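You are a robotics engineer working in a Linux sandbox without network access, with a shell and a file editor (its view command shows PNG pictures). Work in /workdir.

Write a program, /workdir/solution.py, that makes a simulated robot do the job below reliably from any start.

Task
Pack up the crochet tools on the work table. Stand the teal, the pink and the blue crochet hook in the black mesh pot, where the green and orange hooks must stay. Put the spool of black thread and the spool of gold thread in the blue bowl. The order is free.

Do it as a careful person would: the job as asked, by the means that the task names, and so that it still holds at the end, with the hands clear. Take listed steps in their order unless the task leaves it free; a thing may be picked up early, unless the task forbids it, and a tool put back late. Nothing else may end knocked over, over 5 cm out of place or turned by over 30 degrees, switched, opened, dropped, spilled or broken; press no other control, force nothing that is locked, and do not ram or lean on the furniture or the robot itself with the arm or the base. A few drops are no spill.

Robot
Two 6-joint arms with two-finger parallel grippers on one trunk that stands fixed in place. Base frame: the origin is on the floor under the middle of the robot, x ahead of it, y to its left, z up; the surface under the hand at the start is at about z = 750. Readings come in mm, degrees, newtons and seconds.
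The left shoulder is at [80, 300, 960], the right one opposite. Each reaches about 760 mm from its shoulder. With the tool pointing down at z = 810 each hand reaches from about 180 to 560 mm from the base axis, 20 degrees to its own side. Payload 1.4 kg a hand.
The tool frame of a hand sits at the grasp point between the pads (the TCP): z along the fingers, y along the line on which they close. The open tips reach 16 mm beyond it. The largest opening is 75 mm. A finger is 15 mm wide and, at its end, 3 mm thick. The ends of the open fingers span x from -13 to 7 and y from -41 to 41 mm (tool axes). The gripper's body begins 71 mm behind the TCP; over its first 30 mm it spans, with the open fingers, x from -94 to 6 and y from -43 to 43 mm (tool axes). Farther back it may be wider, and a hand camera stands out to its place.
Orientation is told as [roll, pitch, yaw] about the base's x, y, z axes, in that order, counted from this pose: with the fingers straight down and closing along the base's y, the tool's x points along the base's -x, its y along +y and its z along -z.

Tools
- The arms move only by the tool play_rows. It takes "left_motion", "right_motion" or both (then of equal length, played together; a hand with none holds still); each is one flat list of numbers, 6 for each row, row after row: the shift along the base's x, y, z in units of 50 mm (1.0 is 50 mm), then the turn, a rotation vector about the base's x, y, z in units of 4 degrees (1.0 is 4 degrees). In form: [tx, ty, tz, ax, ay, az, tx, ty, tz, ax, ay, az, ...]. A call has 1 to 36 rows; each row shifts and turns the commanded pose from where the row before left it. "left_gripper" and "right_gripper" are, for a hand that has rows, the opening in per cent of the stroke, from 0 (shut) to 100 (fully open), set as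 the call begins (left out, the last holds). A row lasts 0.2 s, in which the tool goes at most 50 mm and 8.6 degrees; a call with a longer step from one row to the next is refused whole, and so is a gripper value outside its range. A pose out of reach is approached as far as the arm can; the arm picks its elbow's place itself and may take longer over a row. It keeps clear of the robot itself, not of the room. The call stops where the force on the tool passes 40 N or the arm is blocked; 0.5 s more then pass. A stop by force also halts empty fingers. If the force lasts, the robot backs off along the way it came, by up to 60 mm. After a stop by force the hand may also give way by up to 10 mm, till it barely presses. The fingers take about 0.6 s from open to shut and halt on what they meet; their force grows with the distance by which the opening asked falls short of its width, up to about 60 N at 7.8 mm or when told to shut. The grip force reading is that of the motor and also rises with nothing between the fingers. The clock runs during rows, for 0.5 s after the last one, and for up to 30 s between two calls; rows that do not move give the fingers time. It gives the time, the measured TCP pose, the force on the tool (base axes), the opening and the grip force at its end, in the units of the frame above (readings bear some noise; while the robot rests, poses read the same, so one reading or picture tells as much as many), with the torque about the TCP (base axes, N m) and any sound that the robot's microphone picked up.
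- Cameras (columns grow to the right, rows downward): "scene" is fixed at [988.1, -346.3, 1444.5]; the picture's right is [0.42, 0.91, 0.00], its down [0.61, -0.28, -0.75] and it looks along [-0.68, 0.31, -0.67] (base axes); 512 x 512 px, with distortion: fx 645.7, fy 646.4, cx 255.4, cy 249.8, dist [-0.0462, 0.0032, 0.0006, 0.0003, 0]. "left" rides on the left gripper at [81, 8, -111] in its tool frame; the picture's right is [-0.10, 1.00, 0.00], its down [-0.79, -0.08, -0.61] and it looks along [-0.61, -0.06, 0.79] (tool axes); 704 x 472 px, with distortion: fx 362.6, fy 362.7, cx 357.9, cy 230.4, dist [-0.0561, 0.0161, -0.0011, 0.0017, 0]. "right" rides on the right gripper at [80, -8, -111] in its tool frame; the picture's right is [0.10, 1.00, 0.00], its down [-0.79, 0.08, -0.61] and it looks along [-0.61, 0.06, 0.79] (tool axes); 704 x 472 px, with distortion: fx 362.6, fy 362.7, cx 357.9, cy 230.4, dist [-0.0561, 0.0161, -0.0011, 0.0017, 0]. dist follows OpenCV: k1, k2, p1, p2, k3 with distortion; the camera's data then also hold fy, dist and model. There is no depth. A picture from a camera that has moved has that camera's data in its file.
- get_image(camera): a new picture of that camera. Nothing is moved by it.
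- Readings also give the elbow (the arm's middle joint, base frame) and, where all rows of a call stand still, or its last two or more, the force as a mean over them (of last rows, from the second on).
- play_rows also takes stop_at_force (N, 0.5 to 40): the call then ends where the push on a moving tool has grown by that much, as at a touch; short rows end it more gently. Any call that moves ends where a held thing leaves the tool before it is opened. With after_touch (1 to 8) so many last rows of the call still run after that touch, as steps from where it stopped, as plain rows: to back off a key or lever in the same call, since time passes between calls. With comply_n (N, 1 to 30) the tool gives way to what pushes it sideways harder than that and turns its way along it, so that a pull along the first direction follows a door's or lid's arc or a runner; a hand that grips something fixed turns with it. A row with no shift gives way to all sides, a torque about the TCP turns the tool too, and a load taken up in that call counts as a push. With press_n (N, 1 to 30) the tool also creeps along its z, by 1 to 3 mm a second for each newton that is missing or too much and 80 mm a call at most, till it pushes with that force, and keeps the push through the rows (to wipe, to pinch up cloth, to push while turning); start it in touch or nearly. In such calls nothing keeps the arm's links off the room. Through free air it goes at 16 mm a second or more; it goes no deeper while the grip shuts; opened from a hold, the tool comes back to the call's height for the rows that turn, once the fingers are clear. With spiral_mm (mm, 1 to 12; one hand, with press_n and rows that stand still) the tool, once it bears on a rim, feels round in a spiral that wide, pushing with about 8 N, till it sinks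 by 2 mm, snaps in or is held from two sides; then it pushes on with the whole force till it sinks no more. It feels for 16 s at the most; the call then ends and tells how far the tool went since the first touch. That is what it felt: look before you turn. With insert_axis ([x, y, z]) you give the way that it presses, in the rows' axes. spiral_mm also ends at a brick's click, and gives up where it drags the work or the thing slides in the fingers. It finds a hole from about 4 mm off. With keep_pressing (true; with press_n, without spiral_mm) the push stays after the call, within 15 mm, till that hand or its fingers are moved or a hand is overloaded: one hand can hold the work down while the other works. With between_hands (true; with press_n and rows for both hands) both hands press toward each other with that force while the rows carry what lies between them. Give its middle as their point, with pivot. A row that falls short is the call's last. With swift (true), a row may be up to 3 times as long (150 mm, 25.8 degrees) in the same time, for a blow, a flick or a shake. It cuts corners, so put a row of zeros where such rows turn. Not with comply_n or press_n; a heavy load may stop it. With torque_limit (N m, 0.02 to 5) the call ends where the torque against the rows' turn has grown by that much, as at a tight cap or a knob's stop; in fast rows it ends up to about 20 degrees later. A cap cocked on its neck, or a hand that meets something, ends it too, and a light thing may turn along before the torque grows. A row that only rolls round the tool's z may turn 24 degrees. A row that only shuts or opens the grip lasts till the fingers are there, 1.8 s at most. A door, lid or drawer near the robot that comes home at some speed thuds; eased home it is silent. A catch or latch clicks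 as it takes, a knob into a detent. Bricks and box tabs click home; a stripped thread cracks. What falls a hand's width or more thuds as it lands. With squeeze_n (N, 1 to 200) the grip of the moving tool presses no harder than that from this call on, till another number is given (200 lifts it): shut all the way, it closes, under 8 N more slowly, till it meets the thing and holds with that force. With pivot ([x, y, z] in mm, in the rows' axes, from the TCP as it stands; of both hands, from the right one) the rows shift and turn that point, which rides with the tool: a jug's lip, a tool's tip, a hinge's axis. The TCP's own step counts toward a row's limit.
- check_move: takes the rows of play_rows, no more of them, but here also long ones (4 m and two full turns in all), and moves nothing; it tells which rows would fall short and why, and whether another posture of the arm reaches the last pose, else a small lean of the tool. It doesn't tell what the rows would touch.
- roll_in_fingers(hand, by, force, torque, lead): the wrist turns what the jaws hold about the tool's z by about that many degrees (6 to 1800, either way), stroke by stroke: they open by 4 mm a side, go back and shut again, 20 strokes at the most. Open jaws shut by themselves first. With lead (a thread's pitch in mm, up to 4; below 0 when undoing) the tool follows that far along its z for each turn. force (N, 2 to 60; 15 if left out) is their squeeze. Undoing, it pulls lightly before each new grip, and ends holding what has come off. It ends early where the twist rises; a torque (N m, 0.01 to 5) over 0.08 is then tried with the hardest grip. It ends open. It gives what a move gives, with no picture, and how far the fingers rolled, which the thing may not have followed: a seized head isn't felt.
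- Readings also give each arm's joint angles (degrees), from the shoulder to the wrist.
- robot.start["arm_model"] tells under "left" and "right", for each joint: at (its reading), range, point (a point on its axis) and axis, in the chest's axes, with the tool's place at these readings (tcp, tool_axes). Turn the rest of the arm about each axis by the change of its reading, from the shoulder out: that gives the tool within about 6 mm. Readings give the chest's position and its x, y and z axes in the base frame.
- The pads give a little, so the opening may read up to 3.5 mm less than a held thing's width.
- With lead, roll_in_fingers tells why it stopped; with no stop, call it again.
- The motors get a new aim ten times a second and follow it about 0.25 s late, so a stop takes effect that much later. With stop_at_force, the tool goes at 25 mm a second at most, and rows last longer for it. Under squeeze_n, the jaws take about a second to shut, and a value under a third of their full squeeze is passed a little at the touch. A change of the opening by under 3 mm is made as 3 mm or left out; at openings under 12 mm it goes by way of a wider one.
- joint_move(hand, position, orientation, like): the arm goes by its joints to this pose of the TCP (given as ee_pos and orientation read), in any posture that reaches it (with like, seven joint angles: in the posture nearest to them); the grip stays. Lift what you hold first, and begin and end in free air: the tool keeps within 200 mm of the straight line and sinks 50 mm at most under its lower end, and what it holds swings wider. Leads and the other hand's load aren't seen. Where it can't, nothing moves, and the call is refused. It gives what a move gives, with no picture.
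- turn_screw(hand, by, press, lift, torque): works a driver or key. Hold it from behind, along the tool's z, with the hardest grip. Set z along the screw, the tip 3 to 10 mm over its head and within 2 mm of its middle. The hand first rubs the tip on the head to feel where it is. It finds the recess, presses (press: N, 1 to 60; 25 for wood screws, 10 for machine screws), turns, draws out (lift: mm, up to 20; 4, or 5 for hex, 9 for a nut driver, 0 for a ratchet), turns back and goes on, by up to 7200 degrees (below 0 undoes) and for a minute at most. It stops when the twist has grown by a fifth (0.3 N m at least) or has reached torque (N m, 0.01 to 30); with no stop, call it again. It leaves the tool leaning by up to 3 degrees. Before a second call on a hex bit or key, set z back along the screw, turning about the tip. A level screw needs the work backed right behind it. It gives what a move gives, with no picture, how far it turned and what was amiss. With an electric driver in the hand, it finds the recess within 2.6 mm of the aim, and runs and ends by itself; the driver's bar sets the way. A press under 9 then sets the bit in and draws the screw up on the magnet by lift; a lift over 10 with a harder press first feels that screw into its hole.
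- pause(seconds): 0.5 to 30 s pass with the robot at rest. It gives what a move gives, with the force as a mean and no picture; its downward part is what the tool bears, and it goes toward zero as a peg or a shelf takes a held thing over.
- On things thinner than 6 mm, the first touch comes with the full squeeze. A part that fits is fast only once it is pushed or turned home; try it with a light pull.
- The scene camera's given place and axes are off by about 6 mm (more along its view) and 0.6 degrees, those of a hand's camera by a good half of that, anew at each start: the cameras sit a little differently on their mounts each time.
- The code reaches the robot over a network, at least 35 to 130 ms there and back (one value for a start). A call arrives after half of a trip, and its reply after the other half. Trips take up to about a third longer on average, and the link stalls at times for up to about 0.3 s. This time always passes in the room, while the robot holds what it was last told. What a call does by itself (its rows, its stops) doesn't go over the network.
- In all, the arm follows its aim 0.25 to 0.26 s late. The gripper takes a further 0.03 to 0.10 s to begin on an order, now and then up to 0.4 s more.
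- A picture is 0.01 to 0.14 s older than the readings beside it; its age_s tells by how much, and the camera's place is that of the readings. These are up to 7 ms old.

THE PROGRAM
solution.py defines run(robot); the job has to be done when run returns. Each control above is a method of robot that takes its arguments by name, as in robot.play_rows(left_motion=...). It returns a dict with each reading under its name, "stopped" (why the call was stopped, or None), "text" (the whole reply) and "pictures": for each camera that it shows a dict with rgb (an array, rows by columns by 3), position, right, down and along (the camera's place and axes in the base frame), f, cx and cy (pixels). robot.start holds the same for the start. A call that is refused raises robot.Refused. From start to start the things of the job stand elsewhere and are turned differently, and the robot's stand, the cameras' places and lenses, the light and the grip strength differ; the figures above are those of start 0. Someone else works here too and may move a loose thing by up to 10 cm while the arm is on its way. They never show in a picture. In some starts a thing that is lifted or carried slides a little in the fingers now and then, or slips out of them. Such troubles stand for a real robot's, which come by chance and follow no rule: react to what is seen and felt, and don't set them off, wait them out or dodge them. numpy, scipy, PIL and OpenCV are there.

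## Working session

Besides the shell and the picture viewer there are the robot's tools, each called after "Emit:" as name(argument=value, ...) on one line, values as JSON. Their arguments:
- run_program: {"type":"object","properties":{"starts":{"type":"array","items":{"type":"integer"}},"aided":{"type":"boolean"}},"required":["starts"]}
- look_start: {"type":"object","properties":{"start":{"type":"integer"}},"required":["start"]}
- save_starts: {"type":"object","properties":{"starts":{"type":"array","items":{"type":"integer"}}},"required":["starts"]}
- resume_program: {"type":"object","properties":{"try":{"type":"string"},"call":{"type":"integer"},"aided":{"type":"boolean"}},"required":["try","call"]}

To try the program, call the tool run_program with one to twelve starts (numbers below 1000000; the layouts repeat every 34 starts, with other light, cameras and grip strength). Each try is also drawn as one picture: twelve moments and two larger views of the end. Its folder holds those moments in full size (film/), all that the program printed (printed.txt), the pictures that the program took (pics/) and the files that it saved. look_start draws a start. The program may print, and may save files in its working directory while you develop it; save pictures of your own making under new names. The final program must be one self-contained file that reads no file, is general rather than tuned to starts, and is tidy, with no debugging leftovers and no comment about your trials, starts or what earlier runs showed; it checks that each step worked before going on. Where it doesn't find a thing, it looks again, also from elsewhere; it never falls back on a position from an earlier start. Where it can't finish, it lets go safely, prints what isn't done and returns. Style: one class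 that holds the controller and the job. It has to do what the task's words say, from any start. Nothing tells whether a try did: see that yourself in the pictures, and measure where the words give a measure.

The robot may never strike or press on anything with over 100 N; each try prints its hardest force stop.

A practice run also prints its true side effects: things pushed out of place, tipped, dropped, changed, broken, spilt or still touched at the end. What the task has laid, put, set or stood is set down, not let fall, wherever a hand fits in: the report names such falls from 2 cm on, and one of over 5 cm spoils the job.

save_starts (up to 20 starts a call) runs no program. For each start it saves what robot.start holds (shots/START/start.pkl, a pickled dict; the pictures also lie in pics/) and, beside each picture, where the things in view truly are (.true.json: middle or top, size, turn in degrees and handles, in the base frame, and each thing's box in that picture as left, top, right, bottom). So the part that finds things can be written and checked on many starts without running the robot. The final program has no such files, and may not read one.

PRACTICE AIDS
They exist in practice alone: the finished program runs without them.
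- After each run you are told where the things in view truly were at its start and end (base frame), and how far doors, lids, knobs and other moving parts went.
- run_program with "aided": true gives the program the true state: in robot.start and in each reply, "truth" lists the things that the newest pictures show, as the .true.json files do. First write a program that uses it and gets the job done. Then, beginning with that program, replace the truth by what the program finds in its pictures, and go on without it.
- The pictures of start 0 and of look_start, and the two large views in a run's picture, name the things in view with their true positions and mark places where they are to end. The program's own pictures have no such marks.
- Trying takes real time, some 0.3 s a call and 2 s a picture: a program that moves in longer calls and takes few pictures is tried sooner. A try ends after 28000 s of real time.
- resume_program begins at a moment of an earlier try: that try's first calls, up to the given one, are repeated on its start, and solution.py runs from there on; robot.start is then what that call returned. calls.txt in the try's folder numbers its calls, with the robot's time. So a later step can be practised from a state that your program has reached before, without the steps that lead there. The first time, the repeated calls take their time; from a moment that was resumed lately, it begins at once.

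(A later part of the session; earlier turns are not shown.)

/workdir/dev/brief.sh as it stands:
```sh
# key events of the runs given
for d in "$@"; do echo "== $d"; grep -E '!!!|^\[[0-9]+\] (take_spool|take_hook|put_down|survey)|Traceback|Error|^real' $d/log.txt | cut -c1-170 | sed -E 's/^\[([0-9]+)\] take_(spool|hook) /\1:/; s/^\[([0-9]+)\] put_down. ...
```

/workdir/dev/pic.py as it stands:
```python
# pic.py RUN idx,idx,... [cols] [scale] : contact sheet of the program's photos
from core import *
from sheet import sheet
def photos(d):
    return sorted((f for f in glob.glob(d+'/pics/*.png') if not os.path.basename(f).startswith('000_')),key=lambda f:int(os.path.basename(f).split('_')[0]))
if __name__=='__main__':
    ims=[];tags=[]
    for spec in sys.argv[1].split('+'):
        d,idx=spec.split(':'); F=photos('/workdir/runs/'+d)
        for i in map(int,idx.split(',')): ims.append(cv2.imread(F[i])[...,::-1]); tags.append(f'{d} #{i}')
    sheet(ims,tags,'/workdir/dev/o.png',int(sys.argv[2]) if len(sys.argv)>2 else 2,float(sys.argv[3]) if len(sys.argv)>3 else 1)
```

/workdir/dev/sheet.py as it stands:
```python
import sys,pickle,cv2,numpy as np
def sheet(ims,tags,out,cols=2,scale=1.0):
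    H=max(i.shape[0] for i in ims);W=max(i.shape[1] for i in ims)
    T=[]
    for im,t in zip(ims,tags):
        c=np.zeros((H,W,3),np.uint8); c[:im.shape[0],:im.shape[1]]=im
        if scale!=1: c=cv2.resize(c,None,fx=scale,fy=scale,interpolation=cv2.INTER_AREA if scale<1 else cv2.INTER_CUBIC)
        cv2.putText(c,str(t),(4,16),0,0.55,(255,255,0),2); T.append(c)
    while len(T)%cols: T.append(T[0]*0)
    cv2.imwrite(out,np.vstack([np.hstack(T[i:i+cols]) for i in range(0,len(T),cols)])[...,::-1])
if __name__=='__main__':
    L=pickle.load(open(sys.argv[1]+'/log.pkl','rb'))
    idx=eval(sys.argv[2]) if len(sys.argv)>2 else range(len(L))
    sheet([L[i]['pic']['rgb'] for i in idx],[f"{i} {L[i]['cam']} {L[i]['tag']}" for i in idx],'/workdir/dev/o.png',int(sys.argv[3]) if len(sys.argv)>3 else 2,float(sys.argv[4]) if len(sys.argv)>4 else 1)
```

Emit:
run_program(starts=[115,116,117,118,119,120])

```text
start 115: the program ran to its end; ended at 548 s after 239 calls; force stops 0; side effects: none; picture: runs/038_start115/film.png
truly, at the start (base frame, mm): crochet hook middle [520.0, 124.0, 752.0], turned 90.0 degrees; hook pot middle [620.0, -220.0, 799.0], turned 0.0 degrees; crochet hook middle [407.0, -83.0, 752.0], turned -96.0 degrees; crochet hook middle [470.0, 139.0, 753.0], turned 93.0 degrees; thread spool middle [659.0, 81.0, 778.0], turned 138.0 degrees; sorting bowl middle [510.0, -90.0, 773.0], turned 0.0 degrees; thread spool middle [528.0, 0.0, 778.0], turned 80.0 degrees; crochet hook middle [611.0, -210.0, 817.0], turned 95.0 degrees; crochet hook middle [627.0, -209.0, 817.0], turned 96.0 degrees; fringed eye patch middle [696.0, 279.0, 752.0], its own corners [[581.0, 226.0, 752.0], [778.0, 174.0, 752.0], [815.0, 316.0, 752.0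], [623.0, 391.0, 752.0]], 100% lying open; yarn end middle [692.0, -212.0, 751.0]; wool needle middle [565.0, 40.0, 751.0], turned 158.0 degrees; banded yarn skein middle [662.0, -95.0, 774.0]; part-used yarn skein middle [736.0, -128.0, 769.0]; yarn skein middle [653.0, 9.0, 770.0]
truly, at the end (base frame, mm): crochet hook middle [609.0, -208.0, 817.0], turned 82.0 degrees; hook pot middle [620.0, -220.0, 799.0], turned 0.0 degrees; crochet hook middle [625.0, -234.0, 818.0], turned 65.0 degrees; crochet hook middle [605.0, -234.0, 821.0], turned 106.0 degrees; thread spool middle [523.0, -96.0, 782.0], turned 147.0 degrees; sorting bowl middle [510.0, -90.0, 773.0], turned 0.0 degrees; thread spool middle [490.0, -89.0, 782.0], turned 15.0 degrees; crochet hook middle [617.0, -209.0, 816.0], turned 88.0 degrees; crochet hook middle [625.0, -209.0, 816.0], turned 93.0 degrees; fringed eye patch middle [696.0, 279.0, 752.0], its own corners [[581.0, 226.0, 752.0], [778.0, 174.0, 752.0], [815.0, 316.0, 752.0], [623.0, 391.0, 752.0]], 100% lying open
All is packed.

start 116: the program ran to its end; ended at 1020 s after 415 calls; force stops 0; side effects: none; picture: runs/038_start116/film.png
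truly, at the start (base frame, mm): crochet hook middle [520.0, 124.0, 752.0], turned 90.0 degrees; hook pot middle [620.0, -220.0, 799.0], turned 0.0 degrees; crochet hook middle [425.0, 80.0, 752.0], turned 91.0 degrees; crochet hook middle [490.0, 135.0, 753.0], turned 103.0 degrees; thread spool middle [711.0, 67.0, 778.0], turned -141.0 degrees; sorting bowl middle [531.0, -68.0, 773.0], turned -78.0 degrees; thread spool middle [540.0, 77.0, 778.0], turned -90.0 degrees; crochet hook middle [611.0, -210.0, 817.0], turned 95.0 degrees; crochet hook middle [627.0, -209.0, 817.0], turned 96.0 degrees; fringed eye patch middle [696.0, 279.0, 752.0], its own corners [[581.0, 226.0, 752.0], [778.0, 174.0, 752.0], [815.0, 316.0, 752.0], [623.0, 391.0, 752.0]], 100% lying open; yarn end middle [692.0, -212.0, 751.0]; wool needle middle [565.0, 40.0, 751.0], turned 158.0 degrees; banded yarn skein middle [662.0, -95.0, 774.0]; part-used yarn skein middle [736.0, -128.0, 769.0]; yarn skein middle [653.0, 9.0, 770.0]; yarn tangle middle [760.0, -62.0, 762.0]
truly, at the end (base frame, mm): crochet hook middle [624.0, -233.0, 816.0], turned 64.0 degrees; hook pot middle [620.0, -220.0, 799.0], turned 0.0 degrees; crochet hook middle [598.0, -237.0, 827.0], turned 50.0 degrees; crochet hook middle [605.0, -200.0, 825.0], turned -106.0 degrees; thread spool middle [544.0, -72.0, 782.0], turned -167.0 degrees; sorting bowl middle [531.0, -68.0, 773.0], turned -78.0 degrees; thread spool middle [516.0, -57.0, 782.0], turned -87.0 degrees; crochet hook middle [614.0, -210.0, 817.0], turned 91.0 degrees; crochet hook middle [623.0, -209.0, 816.0], turned 98.0 degrees; fringed eye patch middle [696.0, 279.0, 752.0], its own corners [[581.0, 226.0, 752.0], [778.0, 174.0, 752.0],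 [815.0, 316.0, 752.0], [623.0, 391.0, 752.0]], 100% lying open; yarn end middle [692.0, -212.0, 751.0]; wool needle middle [565.0, 40.0, 751.0], turned 158.0 degrees
Looking again, because the pink hook is not seen in the hand.
Looking again, because the pink hook is not seen in the hand.
Looking again, because the pink hook is not seen in the hand.
Looking again, because the pink hook is not seen where it was.
All is packed.

start 117: the program ran to its end; ended at 504 s after 215 calls; force stops 0; side effects: none; picture: runs/038_start117/film.png
truly, at the start (base frame, mm): crochet hook middle [545.0, 95.0, 752.0], turned 96.0 degrees; hook pot middle [620.0, -270.0, 799.0], turned 0.0 degrees; crochet hook middle [458.0, 40.0, 752.0], turned 91.0 degrees; crochet hook middle [480.0, 45.0, 753.0], turned 90.0 degrees; thread spool middle [716.0, -76.0, 778.0], turned -4.0 degrees; sorting bowl middle [525.0, -119.0, 773.0], turned -162.0 degrees; thread spool middle [695.0, 51.0, 778.0], turned -164.0 degrees; crochet hook middle [611.0, -260.0, 817.0], turned 95.0 degrees; crochet hook middle [627.0, -259.0, 817.0], turned 96.0 degrees; yarn end middle [692.0, -262.0, 751.0]; banded yarn skein middle [662.0, -145.0, 774.0]; fringed eye patch middle [696.0, 229.0, 752.0], its own corners [[581.0, 176.0, 752.0], [778.0, 124.0, 752.0], [815.0, 266.0, 752.0], [623.0, 341.0, 752.0]], 100% lying open; wool needle middle [565.0, -10.0, 751.0], turned 158.0 degrees; part-used yarn skein middle [736.0, -178.0, 769.0]; yarn skein middle [653.0, -41.0, 770.0]; yarn tangle middle [760.0, -112.0, 762.0]
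truly, at the end (base frame, mm): crochet hook middle [626.0, -283.0, 816.0], turned 69.0 degrees; hook pot middle [620.0, -270.0, 799.0], turned 0.0 degrees; crochet hook middle [611.0, -280.0, 818.0], turned 96.0 degrees; crochet hook middle [604.0, -284.0, 821.0], turned 100.0 degrees; thread spool middle [532.0, -111.0, 782.0], turned -14.0 degrees; sorting bowl middle [525.0, -119.0, 773.0], turned -162.0 degrees; thread spool middle [506.0, -119.0, 782.0], turned -141.0 degrees; crochet hook middle [615.0, -260.0, 817.0], turned 92.0 degrees; crochet hook middle [623.0, -259.0, 816.0], turned 98.0 degrees; yarn end middle [692.0, -262.0, 751.0]; banded yarn skein middle [663.0, -144.0, 774.0]; fringed eye patch middle [696.0, 229.0, 752.0], its own corners [[581.0, 176.0, 752.0], [778.0, 124.0, 752.0], [815.0, 266.0, 752.0], [623.0, 341.0, 752.0]], 100% lying open
All is packed.

start 118: the program ran to its end; ended at 469 s after 197 calls; force stops 0; side effects: none; picture: runs/038_start118/film.png
truly, at the start (base frame, mm): crochet hook middle [470.0, 74.0, 752.0], turned 90.0 degrees; hook pot middle [570.0, -270.0, 799.0], turned 0.0 degrees; crochet hook middle [378.0, 19.0, 752.0], turned 88.0 degrees; crochet hook middle [461.0, 64.0, 753.0], turned 89.0 degrees; thread spool middle [602.0, 38.0, 778.0], turned -169.0 degrees; sorting bowl middle [468.0, -151.0, 773.0], turned -80.0 degrees; thread spool middle [483.0, 177.0, 778.0], turned 3.0 degrees; crochet hook middle [561.0, -260.0, 817.0], turned 95.0 degrees; crochet hook middle [577.0, -259.0, 817.0], turned 96.0 degrees; yarn end middle [642.0, -262.0, 751.0]; banded yarn skein middle [612.0, -145.0, 774.0]; fringed eye patch middle [646.0, 229.0, 752.0], its own corners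 [[531.0, 176.0, 752.0], [728.0, 124.0, 752.0], [765.0, 266.0, 752.0], [573.0, 341.0, 752.0]], 100% lying open; part-used yarn skein middle [686.0, -178.0, 769.0]; wool needle middle [515.0, -10.0, 751.0], turned 158.0 degrees; yarn skein middle [603.0, -41.0, 770.0]; yarn tangle middle [710.0, -112.0, 762.0]
truly, at the end (base frame, mm): crochet hook middle [558.0, -258.0, 817.0], turned -101.0 degrees; hook pot middle [570.0, -270.0, 799.0], turned 0.0 degrees; crochet hook middle [562.0, -262.0, 819.0], turned -98.0 degrees; crochet hook middle [583.0, -259.0, 819.0], turned -85.0 degrees; thread spool middle [458.0, -136.0, 782.0], turned 176.0 degrees; sorting bowl middle [468.0, -151.0, 773.0], turned -80.0 degrees; thread spool middle [467.0, -171.0, 782.0], turned 50.0 degrees; crochet hook middle [567.0, -259.0, 816.0], turned 88.0 degrees; crochet hook middle [576.0, -259.0, 816.0], turned 94.0 degrees; yarn end middle [642.0, -262.0, 751.0]; banded yarn skein middle [612.0, -145.0, 774.0]; fringed eye patch middle [646.0, 229.0, 752.0], its own corners [[531.0, 176.0, 752.0], [728.0, 124.0, 752.0], [765.0, 266.0, 752.0], [573.0, 341.0, 752.0]], 100% lying open; wool needle middle [515.0, -10.0, 751.0], turned 158.0 degrees; part-used yarn skein middle [686.0, -178.0, 769.0]
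All is packed.

start 119: the program ran to its end; ended at 501 s after 217 calls; force stops 0; side effects: none; picture: runs/038_start119/film.png
truly, at the start (base frame, mm): crochet hook middle [528.0, 208.0, 752.0], turned 93.0 degrees; hook pot middle [620.0, -270.0, 799.0], turned 0.0 degrees; crochet hook middle [443.0, 98.0, 752.0], turned 102.0 degrees; crochet hook middle [480.0, 45.0, 753.0], turned 90.0 degrees; thread spool middle [713.0, -14.0, 778.0], turned -99.0 degrees; sorting bowl middle [512.0, -148.0, 773.0], turned 163.0 degrees; thread spool middle [681.0, 50.0, 778.0], turned -42.0 degrees; crochet hook middle [611.0, -260.0, 817.0], turned 95.0 degrees; crochet hook middle [627.0, -259.0, 817.0], turned 96.0 degrees; yarn end middle [692.0, -262.0, 751.0]; banded yarn skein middle [662.0, -145.0, 774.0]; fringed eye patch middle [696.0, 229.0, 752.0], its own corners [[581.0, 176.0, 752.0], [778.0, 124.0, 752.0], [815.0, 266.0, 752.0], [623.0, 341.0, 752.0]], 100% lying open; wool needle middle [565.0, -10.0, 751.0], turned 158.0 degrees; part-used yarn skein middle [736.0, -178.0, 769.0]; yarn skein middle [653.0, -41.0, 770.0]; yarn tangle middle [760.0, -112.0, 762.0]
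truly, at the end (base frame, mm): crochet hook middle [591.0, -281.0, 825.0], turned 88.0 degrees; hook pot middle [620.0, -270.0, 799.0], turned 0.0 degrees; crochet hook middle [611.0, -259.0, 817.0], turned -95.0 degrees; crochet hook middle [599.0, -275.0, 821.0], turned 74.0 degrees; thread spool middle [520.0, -144.0, 782.0], turned -92.0 degrees; sorting bowl middle [512.0, -148.0, 773.0], turned 163.0 degrees; thread spool middle [496.0, -149.0, 782.0], turned -22.0 degrees; crochet hook middle [617.0, -259.0, 816.0], turned 88.0 degrees; crochet hook middle [627.0, -259.0, 817.0], turned 95.0 degrees; yarn end middle [692.0, -262.0, 751.0]; banded yarn skein middle [662.0, -145.0, 774.0]; fringed eye patch middle [696.0, 229.0, 752.0], its own corners [[581.0, 176.0, 752.0], [778.0, 124.0, 752.0], [815.0, 266.0, 752.0], [623.0, 341.0, 752.0]], 100% lying open
All is packed.

start 120: the program ran to its end; ended at 524 s after 226 calls; force stops 0; side effects: none; picture: runs/038_start120/film.png
truly, at the start (base frame, mm): crochet hook middle [592.0, 145.0, 752.0], turned 94.0 degrees; hook pot middle [670.0, -220.0, 799.0], turned 0.0 degrees; crochet hook middle [490.0, 75.0, 752.0], turned 90.0 degrees; crochet hook middle [461.0, -82.0, 753.0], turned -97.0 degrees; thread spool middle [704.0, 83.0, 778.0], turned 141.0 degrees; sorting bowl middle [556.0, -135.0, 773.0], turned -97.0 degrees; thread spool middle [628.0, 127.0, 778.0], turned -167.0 degrees; crochet hook middle [661.0, -210.0, 817.0], turned 95.0 degrees; crochet hook middle [677.0, -209.0, 817.0], turned 96.0 degrees; wool needle middle [615.0, 40.0, 751.0], turned 158.0 degrees; fringed eye patch middle [746.0, 279.0, 752.0], its own corners [[631.0, 226.0, 752.0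], [828.0, 174.0, 752.0], [865.0, 316.0, 752.0], [673.0, 391.0, 752.0]], 100% lying open; yarn end middle [742.0, -212.0, 751.0]; banded yarn skein middle [712.0, -95.0, 774.0]; yarn skein middle [703.0, 9.0, 770.0]; part-used yarn skein middle [786.0, -128.0, 769.0]
truly, at the end (base frame, mm): crochet hook middle [663.0, -233.0, 816.0], turned 110.0 degrees; hook pot middle [670.0, -220.0, 799.0], turned 0.0 degrees; crochet hook middle [659.0, -228.0, 817.0], turned 78.0 degrees; crochet hook middle [680.0, -232.0, 819.0], turned -103.0 degrees; thread spool middle [570.0, -142.0, 782.0], turned 133.0 degrees; sorting bowl middle [556.0, -135.0, 773.0], turned -97.0 degrees; thread spool middle [547.0, -134.0, 782.0], turned -164.0 degrees; crochet hook middle [669.0, -210.0, 816.0], turned 92.0 degrees; crochet hook middle [676.0, -209.0, 817.0], turned 95.0 degrees
All is packed.
```

```bash
cd /workdir && sh dev/brief.sh runs/037_* runs/038_* && grep -n -B9 "is not seen in the hand" runs/038_start116/log.txt | grep -v -E "set_opening|glide|settle" | cut -c1-210
```

```text
== runs/037_start103
0:SURVEY 35:black 61:gold 86:teal 96:LAY 104:teal 136:pink 171:blue real 615.118323802948 cpu 95.45607643199999 
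== runs/037_start104
0:SURVEY 35:black 63:gold 88:teal 100:LAY 108:teal 141:pink 176:blue real 622.8974492549896 cpu 95.345279958 
== runs/037_start106
0:SURVEY 35:black 63:gold 90:teal 93:teal 104:LAY 112:pink 122:LAY 130:pink !!! [140] play: the right arm's move was cut short (stopped in row 10 (right hand): the held thing left the tool; the commanded pose is now the measured one) 146:SURVEY 179:blue 214:teal 248:pink real 847.4902362823486 cpu 202.71907581000002 
== runs/037_start109
0:SURVEY 35:black 62:gold 88:teal 98:LAY 108:teal 140:pink 175:blue 185:LAY 193:blue real 674.942489862442 cpu 98.925034872 
== runs/037_start112
0:SURVEY 35:black 60:gold 85:teal 94:LAY 104:teal 139:pink 174:blue real 578.7806963920593 cpu 94.98979091999999 
== runs/037_start113
0:SURVEY 35:black 62:gold 87:teal 97:LAY 105:teal 137:pink !!! [148] play: the right arm's move was cut short (stopped in row 7 (right hand): the held thing left the tool; the commanded pose is now the measured one) 154:SURVEY 186:pink 217:blue real 808.4985513687134 cpu 192.05443316499998 
== runs/038_start115
0:SURVEY 35:black 77:gold 108:teal 118:LAY 127:teal 163:pink 194:blue real 597.2448284626007 cpu 95.931712257 
== runs/038_start116
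0:SURVEY 35:black 61:gold 86:teal 96:LAY 105:teal 138:pink !!! [153] measure_grip: the pink hook is not seen in the hand 158:SURVEY !!! [193] measure_grip: the pink hook is not seen in the hand 198:SURVEY !!! [236] measure_grip: the pink hook is not seen in the hand 241:SURVEY 272:LAY 280:pink !!! [283] approach: the pink hook is not seen where it was 286:SURVEY 317:blue 330:LAY 338:blue 371:pink real 1355.89009475708 cpu 519.969424372 
== runs/038_start117
0:SURVEY 35:black 63:gold 89:teal 100:LAY 108:teal 140:pink 171:blue real 579.5331449508667 cpu 96.085061481 
== runs/038_start118
0:SURVEY 35:black 62:gold 90:teal 122:pink 153:blue real 509.95962262153625 cpu 90.197323032 
== runs/038_start119
0:SURVEY 35:black 63:gold 89:teal 98:LAY 106:teal 111:pink 145:blue 176:teal real 560.9051411151886 cpu 92.639361609 
== runs/038_start120
0:SURVEY 35:black 63:gold 89:teal 101:LAY 109:teal 147:pink 182:blue real 559.6768667697906 cpu 88.943138089 
243- [148] travel right -> at[583.8,-251.8,1030.1] err[0.4,0.1,4.7] rot0.4 w0.8 g0 F[1.4,1.8,0.6]
245- plan_view left [591.4,-258.7,990.,591.5,-253.8,966.6,591.5,-248.9,943.2] -> <left p[661.3,-2.3,1044.6] hd-76 pit76 yt45 c6.5 >
246- [151] travel left -> at[660.9,-0.7,1048.6] err[-0.4,1.6,4.] rot0.5 w75.0 g0 F[-1.4,0.1,1.]
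247- [152] photo #39 left
248- [153] photo #40 scene
249- fit_rim pot [614.2,-218.4,848.] [-0.1,-1.,-0.4,0.2,0.9,0.] -> <centre=[618.2,-218.9,847.1] score=0.67>
250- fit_rim pot [614.2,-218.4,848.] [-0.1,-1.,-0.6,0.2,0.8,0.] -> <centre=[615.2,-217.3,846.4] score=0.79>
251- find_hook pink 2.50 -> None
252:!!! [153] measure_grip: the pink hook is not seen in the hand
--
269- plan_insertion pink [18.5,0.,6.8,-110.6,0.,81.3] -> <right p[583.3,-224.3,893.2] hd-56 pit50 yt-6 c2.6 up=[0.,-0.2,1.] gap=9.61>
270- [190] travel right -> at[584.1,-252.,1026.3] err[0.8,-0.,1.] rot0.1 w0.8 g0 F[-6.4,-3.7,-1.5]
271- plan_view left [591.6,-258.3,992.2,591.6,-253.4,968.8,591.6,-248.5,945.5] -> <left p[536.6,57.6,1084.5] hd-69 pit52 yt45 c6.6 >
272- [191] travel left -> at[536.3,58.1,1084.9] err[-0.2,0.5,0.4] rot0.4 w75.0 g0 F[-5.6,2.4,-3.7]
273- [192] photo #56 left
274- [193] photo #57 scene
275- fit_rim pot [614.,-218.6,848.] [0.1,-1.,-0.6,-0.1,0.8,0.] -> <centre=[615.6,-218.4,848.] score=0.69>
276- fit_rim pot [614.,-218.6,848.] [-0.1,-1.,-0.6,0.2,0.8,0.] -> <centre=[615.6,-218.2,847.2] score=0.65>
277- find_hook pink 2.50 -> None
278:!!! [193] measure_grip: the pink hook is not seen in the hand
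--
296- [230] travel right -> at[584.7,-251.7,1027.5] err[1.4,0.1,2.2] rot0.4 w0.8 g0 F[-4.6,-2.4,0.3]
298- plan_view left [589.7,-258.4,996.9,589.8,-253.4,973.5,589.9,-248.5,950.2] -> <left p[660.3,-2.,1048.8] hd-76 pit76 yt45 c6.1 >
299- [234] travel left -> at[660.6,-1.9,1051.7] err[0.3,0.1,2.9] rot0.4 w75.0 g0 F[-5.3,1.6,-1.1]
300- [235] photo #73 left
301- [236] photo #74 scene
302- fit_rim pot [614.,-218.4,848.] [-0.1,-1.,-0.4,0.2,0.9,0.] -> <centre=[617.8,-219.1,847.6] score=0.70>
303- fit_rim pot [614.,-218.4,848.] [-0.1,-1.,-0.6,0.2,0.8,0.] -> <centre=[615.7,-217.5,846.6] score=0.76>
304- find_hook pink 2.50 -> None
305:!!! [236] measure_grip: the pink hook is not seen in the hand
```

```bash
cd /workdir && cat src/d_see.py
```

```text
# ---------------------------------------------------------------- finding things

HOOK_LENGTH = 149.0
HOOK_RADIUS = {"teal": 2.0, "pink": 2.2, "blue": 3.0, "green": 2.2, "orange": 2.5}
SPOOL_RADIUS, THREAD_RADIUS, SPOOL_LENGTH = 10.0, 8.6, 56.0
SPOOL_TILTS = (0, 28, 45, 62, 77, 90)
BOWL_RADIUS, BOWL_RIM, BOWL_FLOOR = 54.5, TABLE + 46, TABLE + 4
POT_RADIUS, POT_RIM, POT_FLOOR = 40.0, TABLE + 98, TABLE + 4
CLOTH_TINT = np.array([1.07, 0.975, 0.955])

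# Hue, its tolerance and the least saturation of each colour.
HUES = {"teal": (186, 15, 0.3), "pink": (334, 17, 0.25), "blue": (224, 15, 0.35), "green": (120, 45, 0.16),
        "orange": (24, 15, 0.45), "gold": (40, 24, 0.38), "bowl": (205, 19, 0.15)}


def ramp(x, low, high):
    return np.clip((x - low) / (high - low), 0, 1)


def develop(view):
    """Balance a view's colours on the cloth and note the cloth's brightness."""
    pixels = project(view, CLOTH[100::5, ::5].reshape(-1, 3))
    colours = sample(view.rgb.astype(np.float32), pixels)[seen_at(view, pixels)]
    colours = colours[(np.ptp(colours, axis=1) < 0.3 * colours.max(1)) & (colours.mean(1) < 120)]
    cloth = np.median(colours, 0) if len(colours) > 50 else 50 * CLOTH_TINT
    view.level = float(cloth.mean())
    view.colour = blur((view.rgb * (CLOTH_TINT * view.level / cloth)).astype(np.float32), 0.6)
    view.maps = {}


def seen_at(view, pixels):
    return sample(1 - view.hidden, pixels) > 0


def hue_likeness(hue, name, extra=0):
    centre, tolerance, _ = HUES[name]
    return ramp(np.abs((hue - centre + 180) % 360 - 180) - extra, tolerance, 0.6 * tolerance)


def thin_line(view, name):
    """A thin hook pales in front of something bright; there it is told by how it differs from its background."""
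    behind = cv2.medianBlur(np.minimum(view.colour, 255).astype(np.uint8), 13)
    change = view.colour - behind
    pale = (behind.min(2) > 1.5 * view.level) & (np.ptp(behind, axis=2) < 0.3 * behind.max(2))
    hue = cv2.cvtColor(change + 255, cv2.COLOR_RGB2HSV)[..., 0]
    return pale * hue_likeness(hue, name, 6) * ramp(np.minimum(np.ptp(change, axis=2), -change.min(2)), 16, 30)


def colour_map(view, name):
    """How much each pixel looks like the named colour, from 0 to 255."""
    if name not in view.maps:
        hue, saturation, value = cv2.split(cv2.cvtColor(view.colour, cv2.COLOR_RGB2HSV))
        level = min(view.level, 60)
        if name == "white":
            red, _, blue = cv2.split(view.colour)
            likeness = ramp(value / level, 1.6, 2.6) * ramp(saturation, 0.45, 0.33) * ramp(red / (blue + 1), 0.8, 0.92)
        elif name == "black":
            likeness = ramp(view.colour[..., 1] / level, 2.0, 1.3) * (1 - colour_map(view, "gold") / 255) * (1 - colour_map(view, "bowl") / 255)
        elif name == "wire":
            grey = np.log(view.colour.min(2) + 10)
            likeness = ramp(cv2.morphologyEx(grey, cv2.MORPH_TOPHAT, np.ones((9, 9))), 0.1, 0.7)
        elif name == "clutter":
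            likeness = np.maximum(ramp(value / view.level, 2.0, 2.6), ramp(saturation * value / (value + 30), 0.2, 0.3))
        else:
            least = HUES[name][2]
            likeness = hue_likeness(hue, name) * ramp(saturation / least, 0.6, 1.2) * ramp(saturation * value / level / least, 0.5, 1.5)
        if name in HOOK_RADIUS:
            # Leave out the faint glow that a hook casts on the cloth, and fill in the highlight along its middle.
            chroma = likeness * saturation * value
            likeness *= ramp(chroma / (cv2.dilate(chroma, np.ones((21, 21))) + 1e-3), 0.15, 0.4)
            likeness = cv2.morphologyEx(np.maximum(likeness, thin_line(view, name)), cv2.MORPH_CLOSE, np.ones((7, 7)))
        view.maps[name] = (255.49 * likeness * (1 - view.hidden)).astype(np.uint8)
    return view.maps[name]


def look_up(view, name, points):
    """A colour's likeness (0 to 1) at points in space, and whether the view shows them."""
    pixels = project(view, points)
    return sample(colour_map(view, name), pixels) / np.float32(255), seen_at(view, pixels)


def ring(radius, count):
    angles = np.linspace(0, 2 * np.pi, count, endpoint=False)
    return radius * np.column_stack([np.cos(angles), np.sin(angles), np.zeros(count)])


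def pixel_span(view, points):
    return np.linalg.norm(points - view.place, axis=-1, keepdims=True) / view.lens[0, 0]


def ridge(views, name, points, direction):
    """Mean contrast of a hook's colour against both sides of it, and the weight of the views that show it."""
    total, weight = 0.0, 0.0
    for view in views:
        span = pixel_span(view, points)
        aslant = np.cross(direction, unit(points - view.place))
        across = unit(aslant)
        core, seen = look_up(view, name, points + 0.5 * HOOK_RADIUS[name] * np.multiply.outer([-1, 1], across))
        sides, _ = look_up(view, name, points + np.multiply.outer([-1, 1], across * (HOOK_RADIUS[name] + 3 + 2 * span)))
        share = seen.all(0) * np.linalg.norm(aslant, axis=-1) / (0.7 + span[..., 0])
        total, weight = total + share * np.maximum(core.mean(0) - sides.max(0), 0), weight + share
    return total / np.maximum(weight, 1e-6), weight


def hook_cloud(views, name, plane, inside):
    """Points where a hook's colour is seen: on a plane, or else at the depth on which the views agree."""
    cloud = [np.zeros((0, 3))]
    for view in views:
        mask = (colour_map(view, name) > 127).astype(np.uint8)
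        depth = cv2.distanceTransform(mask, cv2.DIST_L2, 3)
        pixels = np.argwhere((depth > 0) & (depth >= cv2.dilate(depth, np.ones((3, 3)))))[:, ::-1]
        if len(pixels):
            directions = rays(view, pixels[::len(pixels) // 200 + 1])
            if plane:
                cloud.append(meet_plane(view.place, directions, *plane))
            else:
                points = view.place + directions[:, None] * np.arange(60.0, 620, 2)[:, None] * (1 + (view.name == "scene"))
                votes = sum(look_up(other, name, points)[0] for other in views if other is not view) * inside(points)
                best = votes.argmax(1)
                cloud.append(points[np.arange(len(best)), best][votes.max(1) > 0.5])
    cloud = np.vstack(cloud)
    return cloud[inside(cloud)]


def centre_hook(views, name, ends, plane, slack):
    """Shift a hook's ends sideways onto the middle of its colour in all views, within about slack of a plane if given."""
    t = np.linspace(0.04, 0.96, 24)[:, None]
    taps = np.linspace(-1, 1, 17)[:, None]
    for reach in (5.0, 3.5, 3.0):
        direction, points = unit(ends[1] - ends[0]), ends[0] + t * (ends[1] - ends[0])
        free = frame(direction, [0.01, 0, 1])[:, 1:].T
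        rows, offsets = [0.15 * np.eye(4)], [np.zeros(4)]
        if plane:
            rows.append(np.kron(np.eye(2), free @ plane[1]) * 1.5 / slack)
            offsets.append((plane[0] - ends) @ plane[1] * 1.5 / slack)
        for view in views:
            span = pixel_span(view, points)
            across, offset = unit(np.cross(direction, points - view.place)), taps * (HOOK_RADIUS[name] + reach)
            values, seen = look_up(view, name, points + offset[..., None] * across)
            weight = seen.all(0) * ramp(values.max(0) - values[[0, -1]].max(0), 0.2, 0.7) / (0.5 + span[:, 0])
            rows.append(weight[:, None] * np.hstack([(1 - t) * across @ free.T, t * across @ free.T]))
            offsets.append(weight * (values * offset).sum(0) / (values.sum(0) + 1e-6))
        ends = ends + np.linalg.lstsq(np.vstack(rows), np.concatenate(offsets), rcond=None)[0].reshape(2, -1) @ free
    return ends


def slide_hook(views, name, middles, directions, step, focus=0, resting=False):
    """For each line, the stretch of a hook's length that shows its colour best: middles, scores, shares seen.

    The higher the focus, the more the stretch goes by the end that is seen best. In doubt, a resting hook stands on the floor.
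    """
    along = np.arange(-HOOK_LENGTH, HOOK_LENGTH, step)
    contrast, weight = ridge(views, name, middles[:, None] + along[:, None] * directions[:, None], directions[:, None])
    seen = np.minimum(weight / 0.4, 1)
    gain = (contrast - 0.2) * seen
    vote, gain, share = (ndimage.uniform_filter1d(v, int(HOOK_LENGTH / step), mode="constant")
                         for v in (gain * (weight / (weight.max() + 1e-6)) ** focus, gain, seen))
    rise = directions[:, 2:]
    afloat = middles[:, 2:] + along * rise - HOOK_LENGTH / 2 * np.abs(rise) - POT_FLOOR - 2
    best = (vote + 0.08 * resting * (np.abs(rise) > 0.5) * np.exp(-(afloat / 8) ** 2) - 1e-6 * np.abs(along)).argmax(1)
    rows = np.arange(len(best))
    return middles + along[best, None] * directions, gain[rows, best] + 0.2 * share[rows, best], share[rows, best]


def fit_hook(views, name, ends, plane=None, slack=0.05):
    """The match for a hook that is nearest to the given ends."""
    ends = centre_hook(views, name, ends, plane, slack)
    direction = unit(ends[1:] - ends[:1])
    middle, score, share = slide_hook(views, name, ends.mean(0)[None], direction, 0.5, focus=4, resting=not plane)
    return Record(ends=middle + np.outer([-0.5, 0.5], HOOK_LENGTH * direction), score=score[0], share=share[0])


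def find_hook(views, name, inside, plane=None, slack=0.05):
    """The best match for a hook among the points that inside() accepts, on a plane (point, normal) if given."""
    cloud = hook_cloud(views, name, plane, inside)
    if len(cloud) < 6:
        return None
    a, b = cloud[np.random.default_rng(0).integers(len(cloud), size=(2, 3000))]
    keep = np.flatnonzero(np.abs(np.linalg.norm(a - b, axis=1) - 85) < 65)[:500]
    if not len(keep):
        return None
    middles, directions = (a + b)[keep] / 2, unit(a - b)[keep]
    middles, scores, _ = slide_hook(views, name, middles, directions, 7.0)
    lines = [middles[i] + np.outer([-0.5, 0.5], HOOK_LENGTH * directions[i]) for i in np.argsort(-scores)[:4]]
    return best_of([fit_hook(views, name, ends, plane, slack) for ends in lines], 0)


def find_leaning_hook(views, name, pot):
    """The best match for a hook that stands at the edge of the pot's floor and leans on its rim; one view is enough for it."""
    feet, rests = combinations(pot + ring(POT_RADIUS - 5, 60) + UP * (POT_FLOOR + 2 - POT_RIM), pot + ring(POT_RADIUS - 4, 60))
    directions = unit(rests - feet)[:, None]
    points = feet[:, None] + np.linspace(0, HOOK_LENGTH, 20)[:, None] * directions
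    return fit_hook(views, name, points[ridge(views, name, points, directions)[0].mean(1).argmax(), [0, -1]])


def spool_score(views, name, middles, axes):
    """How well spools of the named thread match the views: two pale flanges that stand out, and thread between them."""
    patches = [("white", [(27, 0, 0), (27, 7.5, 0), (27, -7.5, 0), (27, 5, 6), (27, 5, -6), (27, -4, 7), (27, -4, -7)]),
               ("white", [(27, 0, 13.5), (27, 0, -13.5), (30, -9, 9), (30, -9, -9), (30, -12.5, 0)]),
               ("white", [(-26.5, 10, 0), (-26.5, 8, 6), (-26.5, 8, -6)]),
               ("white", [(-32, 12, 0), (-27, 3, 14), (-27, 3, -14)]),
               (name, [(t, 8, s) for t in (-17, -6, 6, 17) for s in (-4, 4)]),
               ("gold", [(t, 0, s) for t in (-12, 8) for s in (-14, 14)])]
    total, weight = 0.0, 0.0
    for view in views:
        toward = unit(view.place - middles)
        local = frame(axes * np.where(((toward + 0.5 * UP) * axes).sum(-1, keepdims=True) < 0, -1, 1), toward)
        values, seen = zip(*(look_up(view, colour, carry(middles, local, np.array(points))) for colour, points in patches))
        share = seen[0].all(1) * (seen[4].mean(1) > 0.2) / (0.7 + pixel_span(view, middles)[:, 0])
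        total += share * np.array([v.sum(1) / np.maximum(s.sum(1), 1) for v, s in zip(values, seen)])
        weight += share
    disc, around, flange, beyond, thread, beside = total / (weight + 1e-6)
    hidden_foot = 0.55 * np.abs(axes[:, 2])
    return (np.maximum(disc - 0.75 * around, 0) * ramp(thread - 0.7 * beside, 0.05, 0.7)
            * (hidden_foot + (1 - hidden_foot) * ramp(flange - beyond, 0.05, 0.5)) * weight / (weight + 0.07 * len(views)))


def find_spool(views, name, floor, inside, tilts=(0,), earlier=()):
    """The best match for a spool that rests on a floor at one of the tilts, its middle accepted by inside().

    What already matched in the earlier views belongs to the clutter and is discounted.
    """
    def score(middles, axes):
        scores = spool_score(views, name, middles, axes)
        return scores - spool_score(earlier, name, middles, axes) if earlier else scores

    def paleness(pictures, points):
        values, seen = sum(np.array(look_up(view, "white", points)) for view in pictures)
        return values / np.maximum(seen, 1)

    starts = []
    for tilt in tilts:
        axis = turn(1, tilt) @ UP
        flanges = table_grid(3.0 if tilt else 2.5) + UP * (floor - TABLE + axis @ [SPOOL_RADIUS, 0, SPOOL_LENGTH - 1])
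        flanges = flanges[paleness(views, flanges) > (0.25 if tilt > 60 else 0.5)]
        if earlier and len(flanges):
            flanges = flanges[paleness(earlier, flanges) < 0.5]
        axes = turn(2, np.arange(0, 360, 15 if tilt else 360)) @ axis
        middles, axes = (flanges[:, None] - 27 * axes).reshape(-1, 3), np.tile(axes, (len(flanges), 1))
        middles, axes = middles[inside(middles)], axes[inside(middles)]
        if len(middles):
            scores = score(middles, axes)
            starts.append((scores.max() * (1 if tilt else 1.25), middles[scores.argmax()], axes[scores.argmax()]))
    if not starts:
        return None
    _, middle, axis = max(starts, key=lambda start: start[0])
    loose = axis[2] < 0.999
    trials = np.random.default_rng(0).uniform(-1, 1, (2, 1500 if loose else 150, 3))
    for span in (5.0, 3.5, 2.5):
        middles, axes = middle + span * trials[0] * [1, 1, loose], from_rotvec(3 * span * trials[1] * loose) @ axis
        scores = score(middles, axes)
        weights = np.exp((scores - scores.max()) / 0.03)
        middle, axis = weights @ middles / weights.sum(), unit(weights @ axes)
    return Record(ends=middle + np.outer([-0.5, 0.5], SPOOL_LENGTH * axis), score=scores.max())


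def aim_at_spool(view, name, ends):
    """A spool shifted across the line of sight to where one view shows it."""
    middle, axis = ends.mean(0), unit(ends[1:] - ends[:1])
    across = frame(middle - view.place, [0.01, 0, 1])[:, 1:]
    for span in (10.0, 3.0):
        middles = middle + np.column_stack(combinations(*[np.linspace(-span, span, 15)] * 2)) @ across.T
        scores = spool_score([view], name, middles, np.repeat(axis, len(middles), 0))
        weights = np.exp((scores - scores.max()) / 0.04)
        middle = weights @ middles / weights.sum()
    return Record(ends=ends + middle - ends.mean(0), score=scores.max())


def range_spool(view, middle):
    """A standing spool's middle, from its edges in one close view; its size there tells its distance."""
    toward, height = unit((view.place - middle) * [1, 1, 0]), view.place[2] - middle[2]
    arc, side = turn(2, np.linspace(-63, 63, 9)) @ toward, np.cross(UP, toward)
    rims = [(-SPOOL_RADIUS if s * height > 28 else SPOOL_RADIUS, 28 * s) for s in (1, -1)]
    rims += [(THREAD_RADIUS if s * height < 23 else SPOOL_RADIUS, 23 * s) for s in (1, -1)]
    flanks = [(THREAD_RADIUS, z) for z in np.linspace(-20, 20, 12)] + [(SPOOL_RADIUS, z) for z in (-26.5, -24.5, 24.5, 26.5)]
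    outline = np.vstack([r * arc + z * UP for r, z in rims] + [s * r * side + z * UP for s in (1, -1) for r, z in flanks])
    across = np.repeat([UP, side], [len(rims) * len(arc), 2 * len(flanks)], 0) * pixel_span(view, middle)
    shifts = np.column_stack(combinations(np.linspace(-12, 12, 13), np.linspace(-6, 6, 41), np.linspace(-5, 5, 35)))
    middles = middle + shifts @ frame(middle - view.place, [0.01, 0, 1]).T
    image = blur(np.log(view.colour + 12), 0.8)
    inner, outer = (sample(image, project(view, middles[:, None] + outline + k * across)) for k in (-1, 1))
    scores = np.sqrt(np.minimum(np.linalg.norm(inner - outer, axis=-1), 0.9)).mean(1)
    weights = np.exp((scores - scores.max()) / 0.008)
    return Record(middle=weights @ middles / weights.sum(), score=scores.max())


def best_of(matches, least):
    return max([match for match in matches if match and match.score > least], key=lambda match: match.score, default=None)


def rim_score(views, name, centres):
    """How well the views show a vessel's rim round each centre: the pot's as a pale line, the bowl's as its outline."""
    outward = ring(1, 60)
    points = centres[:, None] - 1.5 * UP + outward * (POT_RADIUS - 1.5 if name == "pot" else BOWL_RADIUS)
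    usual = points.mean(0)
    total, weight = 0.0, 0.0
    for view in views:
        span, toward = pixel_span(view, usual), unit(view.place - usual)
        step = unit(np.cross(np.cross(UP, outward), toward)) * (1.5 + 2 * span)
        brightness = np.log(view.colour[..., 2] + 15)
        inner, middle, outer = (sample(brightness, project(view, points + k * step)) for k in (-1, 0, 1))
        line, edge = 2 * middle - inner - outer, inner - outer
        seen = seen_at(view, project(view, usual)) & (toward[:, 2] > 0.38)
        if name == "bowl":
            line, edge, seen = edge, line, seen & ((toward * outward).sum(1) < 0.25 * toward[:, 2])
        share = seen / (0.7 + span[:, 0])
        total += (np.clip(line / 0.7, -1, 1) - np.minimum(np.abs(edge), 1) / 3) @ share
        weight += max(share.sum(), 20 / (0.7 + span.mean()) / len(views))
    return total / weight


def fit_rim(views, name, centre, directions):
    """A vessel's centre, shifted in the plane of two directions till its rim fits the views."""
    for span in (9.0, 1.5):
        centres = centre + np.column_stack(combinations(*[np.linspace(-span, span, 19)] * 2)) @ directions.T
        scores = rim_score(views, name, centres)
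        weights = np.exp((scores - scores.max()) / 0.03)
        centre = weights @ centres / weights.sum()
    return Record(centre=centre, score=scores.max())


def find_vessel(views, name):
    """The circle at the rim's height that shows the vessel's colour just inside it and lacks it at other radii."""
    colour, height, radii = (("wire", POT_RIM, POT_RADIUS + np.array([-1.5, -8, 5])) if name == "pot" else
                             ("bowl", BOWL_RIM, BOWL_RADIUS + np.array([-4, 3])))
    cells = table_grid(1.5) + UP * (height - TABLE)
    total, weight = sum(np.array(look_up(view, colour, cells)) / (0.7 + pixel_span(view, cells)[..., 0]) for view in views)
    mean = (total / (weight + 0.05)).astype(np.float32)
    distance = 1.5 * np.hypot(*np.mgrid[-45:46, -45:46])
    bands = np.exp(-((distance - radii[:, None, None]) / 1.8) ** 2)
    bands /= bands.sum((1, 2), keepdims=True)
    scores = cv2.filter2D(mean, -1, bands[0] - bands[1:].mean(0), borderType=cv2.BORDER_CONSTANT)
    return fit_rim(views, name, cells.reshape(-1, 3)[scores.argmax()], np.eye(3)[:, :2])


GROUND_STEP = 2.5
GROUND = table_grid(GROUND_STEP)


def measure_ground(views, shapes):
    """Heights of the clutter on the ground grid, and the table's outline; shapes are point sets to leave out.

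    The room is swept level by level: a surface lies where the views agree on its texture.
    """
    layers = []
    for view in views:
        tops = np.zeros(view.hidden.shape, np.float32)
        for points in shapes:
            tops = np.maximum(tops, fill_hull(np.zeros_like(view.hidden), view, points) * np.float32(points[:, 2].max() - TABLE))
        tops[view.hidden > 0] = np.inf
        layers.append((np.dstack([blur(np.log(view.colour.max(2) + 15), 0.7), tops == 0, colour_map(view, "clutter") / np.float32(255)]), tops))

    def level(height):
        total = energy = count = clutter = empty = 0.0
        for view, (layer, tops) in zip(views, layers):
            pixels = project(view, GROUND + UP * height)
            grey, seen, likeness = cv2.split(sample(layer, pixels))
            seen = (seen > 0.99).astype(np.float32)
            texture = (grey - blur(grey * seen, 2.4) / (blur(seen, 2.4) + 1e-4)) * seen
            texture /= np.sqrt(blur(texture ** 2, 2.4) + 1e-3)
            total, energy, count, clutter = total + texture, energy + texture ** 2, count + seen, clutter + likeness * seen
            empty = empty + sample(((tops > 0) & (tops < height + 3)).astype(np.float32), pixels)
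        return blur((total ** 2 - energy) / np.maximum(count * (count - 1), 12), 2.4), clutter / np.maximum(count + empty, 1), count

    levels = np.arange(1.5, 125, 3)
    agreement, clutter, count = (np.array(part) for part in zip(*map(level, levels)))
    bare = cv2.morphologyEx(((clutter[0] < 0.3) & (count[0] > 1)).astype(np.uint8), cv2.MORPH_OPEN, np.ones((11, 11)))
    parts = ndimage.label(bare)[0]
    cloth = (parts == 1 + np.bincount(parts.ravel())[1:].argmax()).astype(np.uint8)
    table = cv2.fillConvexPoly(np.zeros_like(cloth), cv2.convexHull(cv2.findNonZero(cloth)), 1) > 0
    scores = agreement * ramp(clutter, 0.35, 0.75) * ramp(count, 2, 5) - 0.08 * ramp(levels, 50, 80)[:, None, None]
    scores[0] = np.maximum(agreement[0], 0.1)
    heights = ndimage.grey_opening(ndimage.median_filter(levels[scores.argmax(0)] - levels[0], 5), 6)
    heights = np.maximum(heights + 1.5 * (heights > 0), 3.0 * ((clutter[0] > 0.4) & (count[0] > 1)))
    return heights * ndimage.binary_erosion(table, iterations=4), table
```

```bash
cd /workdir && sed -n 224,244p runs/038_start116/log.txt | cut -c1-190; sed -n 318,345p runs/038_start116/log.txt | grep -v -E "set_opening|glide|settle|fit_rim|find_vessel" | cut -c1-190; cd dev && python pic.py 038_start116:39,40,56,57 2 0.9
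```

```text
 plan_hook_pick right pink -> <right p[422.1,19.3,767.4] hd91 pit30 yt0 c5.1 opening=28.00 style=[-1.,30.,4.2]>
 [138] approach pink <right p[422.1,19.3,767.4] hd91 pit30 yt0 c5.1 opening=28.00 style=[-1.,30.,4.2]>
  [139] travel right -> at[421.2,17.7,838.4] err[-0.9,-1.6,1.1] rot0.5 w74.9 g0 F[-3.7,-3.9,1.8]
  [140] photo #38 right
  find_hook pink -> <ends=[419.6,153.9,752.2,421.3,4.9,752.2] score=0.95 share=0.96>
  find_hook blue -> <ends=[501.5,61.5,753.,469.3,207.,753.] score=0.74 share=0.77>
  plan_hook_pick right pink {(np.float64(-1.0), np.float64(30.0)):0} -> <right p[421.2,17.4,767.4] hd91 pit30 yt0 c1.0 opening=28.00 style=[-1.,30.,0.]>
 approach pink <right p[422.1,19.3,767.4] hd91 pit30 yt0 c5.1 opening=28.00 style=[-1.,30.,4.2]> -> <right p[421.2,17.4,767.4] hd91 pit30 yt0 c1.0 opening=28.00 style=[-1.,30.,0.]>
 [140] grasp pink <right p[421.2,17.4,767.4] hd91 pit30 yt0 c1.0 opening=28.00 style=[-1.,30.,0.]> False
  [141] set_opening right 28.00 -> at[423.1,20.9,838.8] err[1.,1.6,1.5] rot0.4 w27.9 g0 F[0.4,0.5,0.3]
  [142] glide right [421.2,17.4,791.4] -> at[419.8,16.9,793.3] err[-1.3,-0.5,2.] rot0.2 w27.9 g0 F[0.3,1.,0.8]
  [143] glide right [421.2,17.4,779.4] -> at[420.3,16.7,778.1] err[-0.8,-0.6,-1.2] rot0.3 w27.9 g0 F[-1.8,-0.7,1.3]
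  [144] glide right [421.2,17.4,765.4] -> at[420.,16.8,766.6] err[-1.1,-0.6,1.3] rot0.3 w27.7 g0 F[0.9,0.6,2.9]
  [145] glide right [421.2,17.4,762.4] -> at[419.9,16.9,766.5] err[-1.2,-0.5,4.2] rot0.4 w27.7 g0 F[-0.6,-0.6,4.8]
  [146] set_opening right 0 7 -> at[420.7,17.5,766.4] err[-0.5,0.2,4.1] rot0.3 w0.8 g0 F[-4.8,-3.5,4.1]
  [147] glide right [421.2,17.4,837.4] -> at[420.2,17.1,833.3] err[-0.9,-0.2,-4.] rot0.9 w0.8 g0 F[0.,-0.3,-2.4]
take_hook pink -> True
[147] stand_hook 
 plan_insertion pink [18.5,0.,6.8,-110.6,0.,81.3] -> <right p[583.5,-224.1,893.2] hd-56 pit50 yt-6 c3.2 up=[0.,-0.2,1.] gap=8.54>
 [148] travel right -> at[583.8,-251.8,1030.1] err[0.4,0.1,4.7] rot0.4 w0.8 g0 F[1.4,1.8,0.6]
 [150] settle right 2.00 -> at[583.8,-252.4,1024.1] err[0.4,-0.5,-1.2] rot0.3 w0.8 g0 F[-8.5,-4.5,-1.9]
 identify blue -> <ends=[501.5,62.,753.,467.8,207.2,753.] score=0.87 share=1.00>
 identify green -> <ends=[623.3,-250.5,755.9,609.9,-164.6,876.9] score=0.43 share=1.00>
 identify orange -> <ends=[608.7,-250.9,756.1,600.9,-166.8,878.9] score=0.81 share=1.00>
insertion_styles pink -> .
plan_lay right pink [18.5,0.,6.8,-110.6,0.,81.3] [0.5,0.,0.9] -> <right p[479.,-240.2,767.4] hd-75 pit30 yt0 c3.6 opening=. ends=[475.7,-228.,752.2,514.3,-372.,752.2]>
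[272] put_down <right p[479.,-240.2,767.4] hd-75 pit30 yt0 c3.6 opening=. ends=[475.7,-228.,752.2,514.3,-372.,752.2]>
 [273] travel right -> at[478.5,-239.8,838.1] err[-0.4,0.4,0.8] rot0.3 w0.8 g0 F[-4.4,-2.5,1.]
 [277] release [0.,0.,75.]
park  -> None
[280] take_hook pink
 insertion_styles pink -> .
 plan_hook_pick right pink -> <right p[480.4,-242.5,766.7] hd-75 pit12 yt0 c2.6 opening=28.00 style=[1.,12.,1.5]>
 [280] approach pink <right p[480.4,-242.5,766.7] hd-75 pit12 yt0 c2.6 opening=28.00 style=[1.,12.,1.5]>
  [282] travel right -> at[479.4,-243.4,837.2] err[-1.,-0.9,0.5] rot0.3 w75.0 g0 F[-3.8,-1.9,-0.1]
  [283] photo #90 right
  find_hook pink -> None
!!! [283] approach: the pink hook is not seen where it was
[283] recover 
 [285] travel right -> at[329.5,-339.,984.5] err[-0.5,1.,-0.5] rot0.3 w75.0 g0 F[3.9,0.7,1.]
[286] survey 
[317] take_stock 
```

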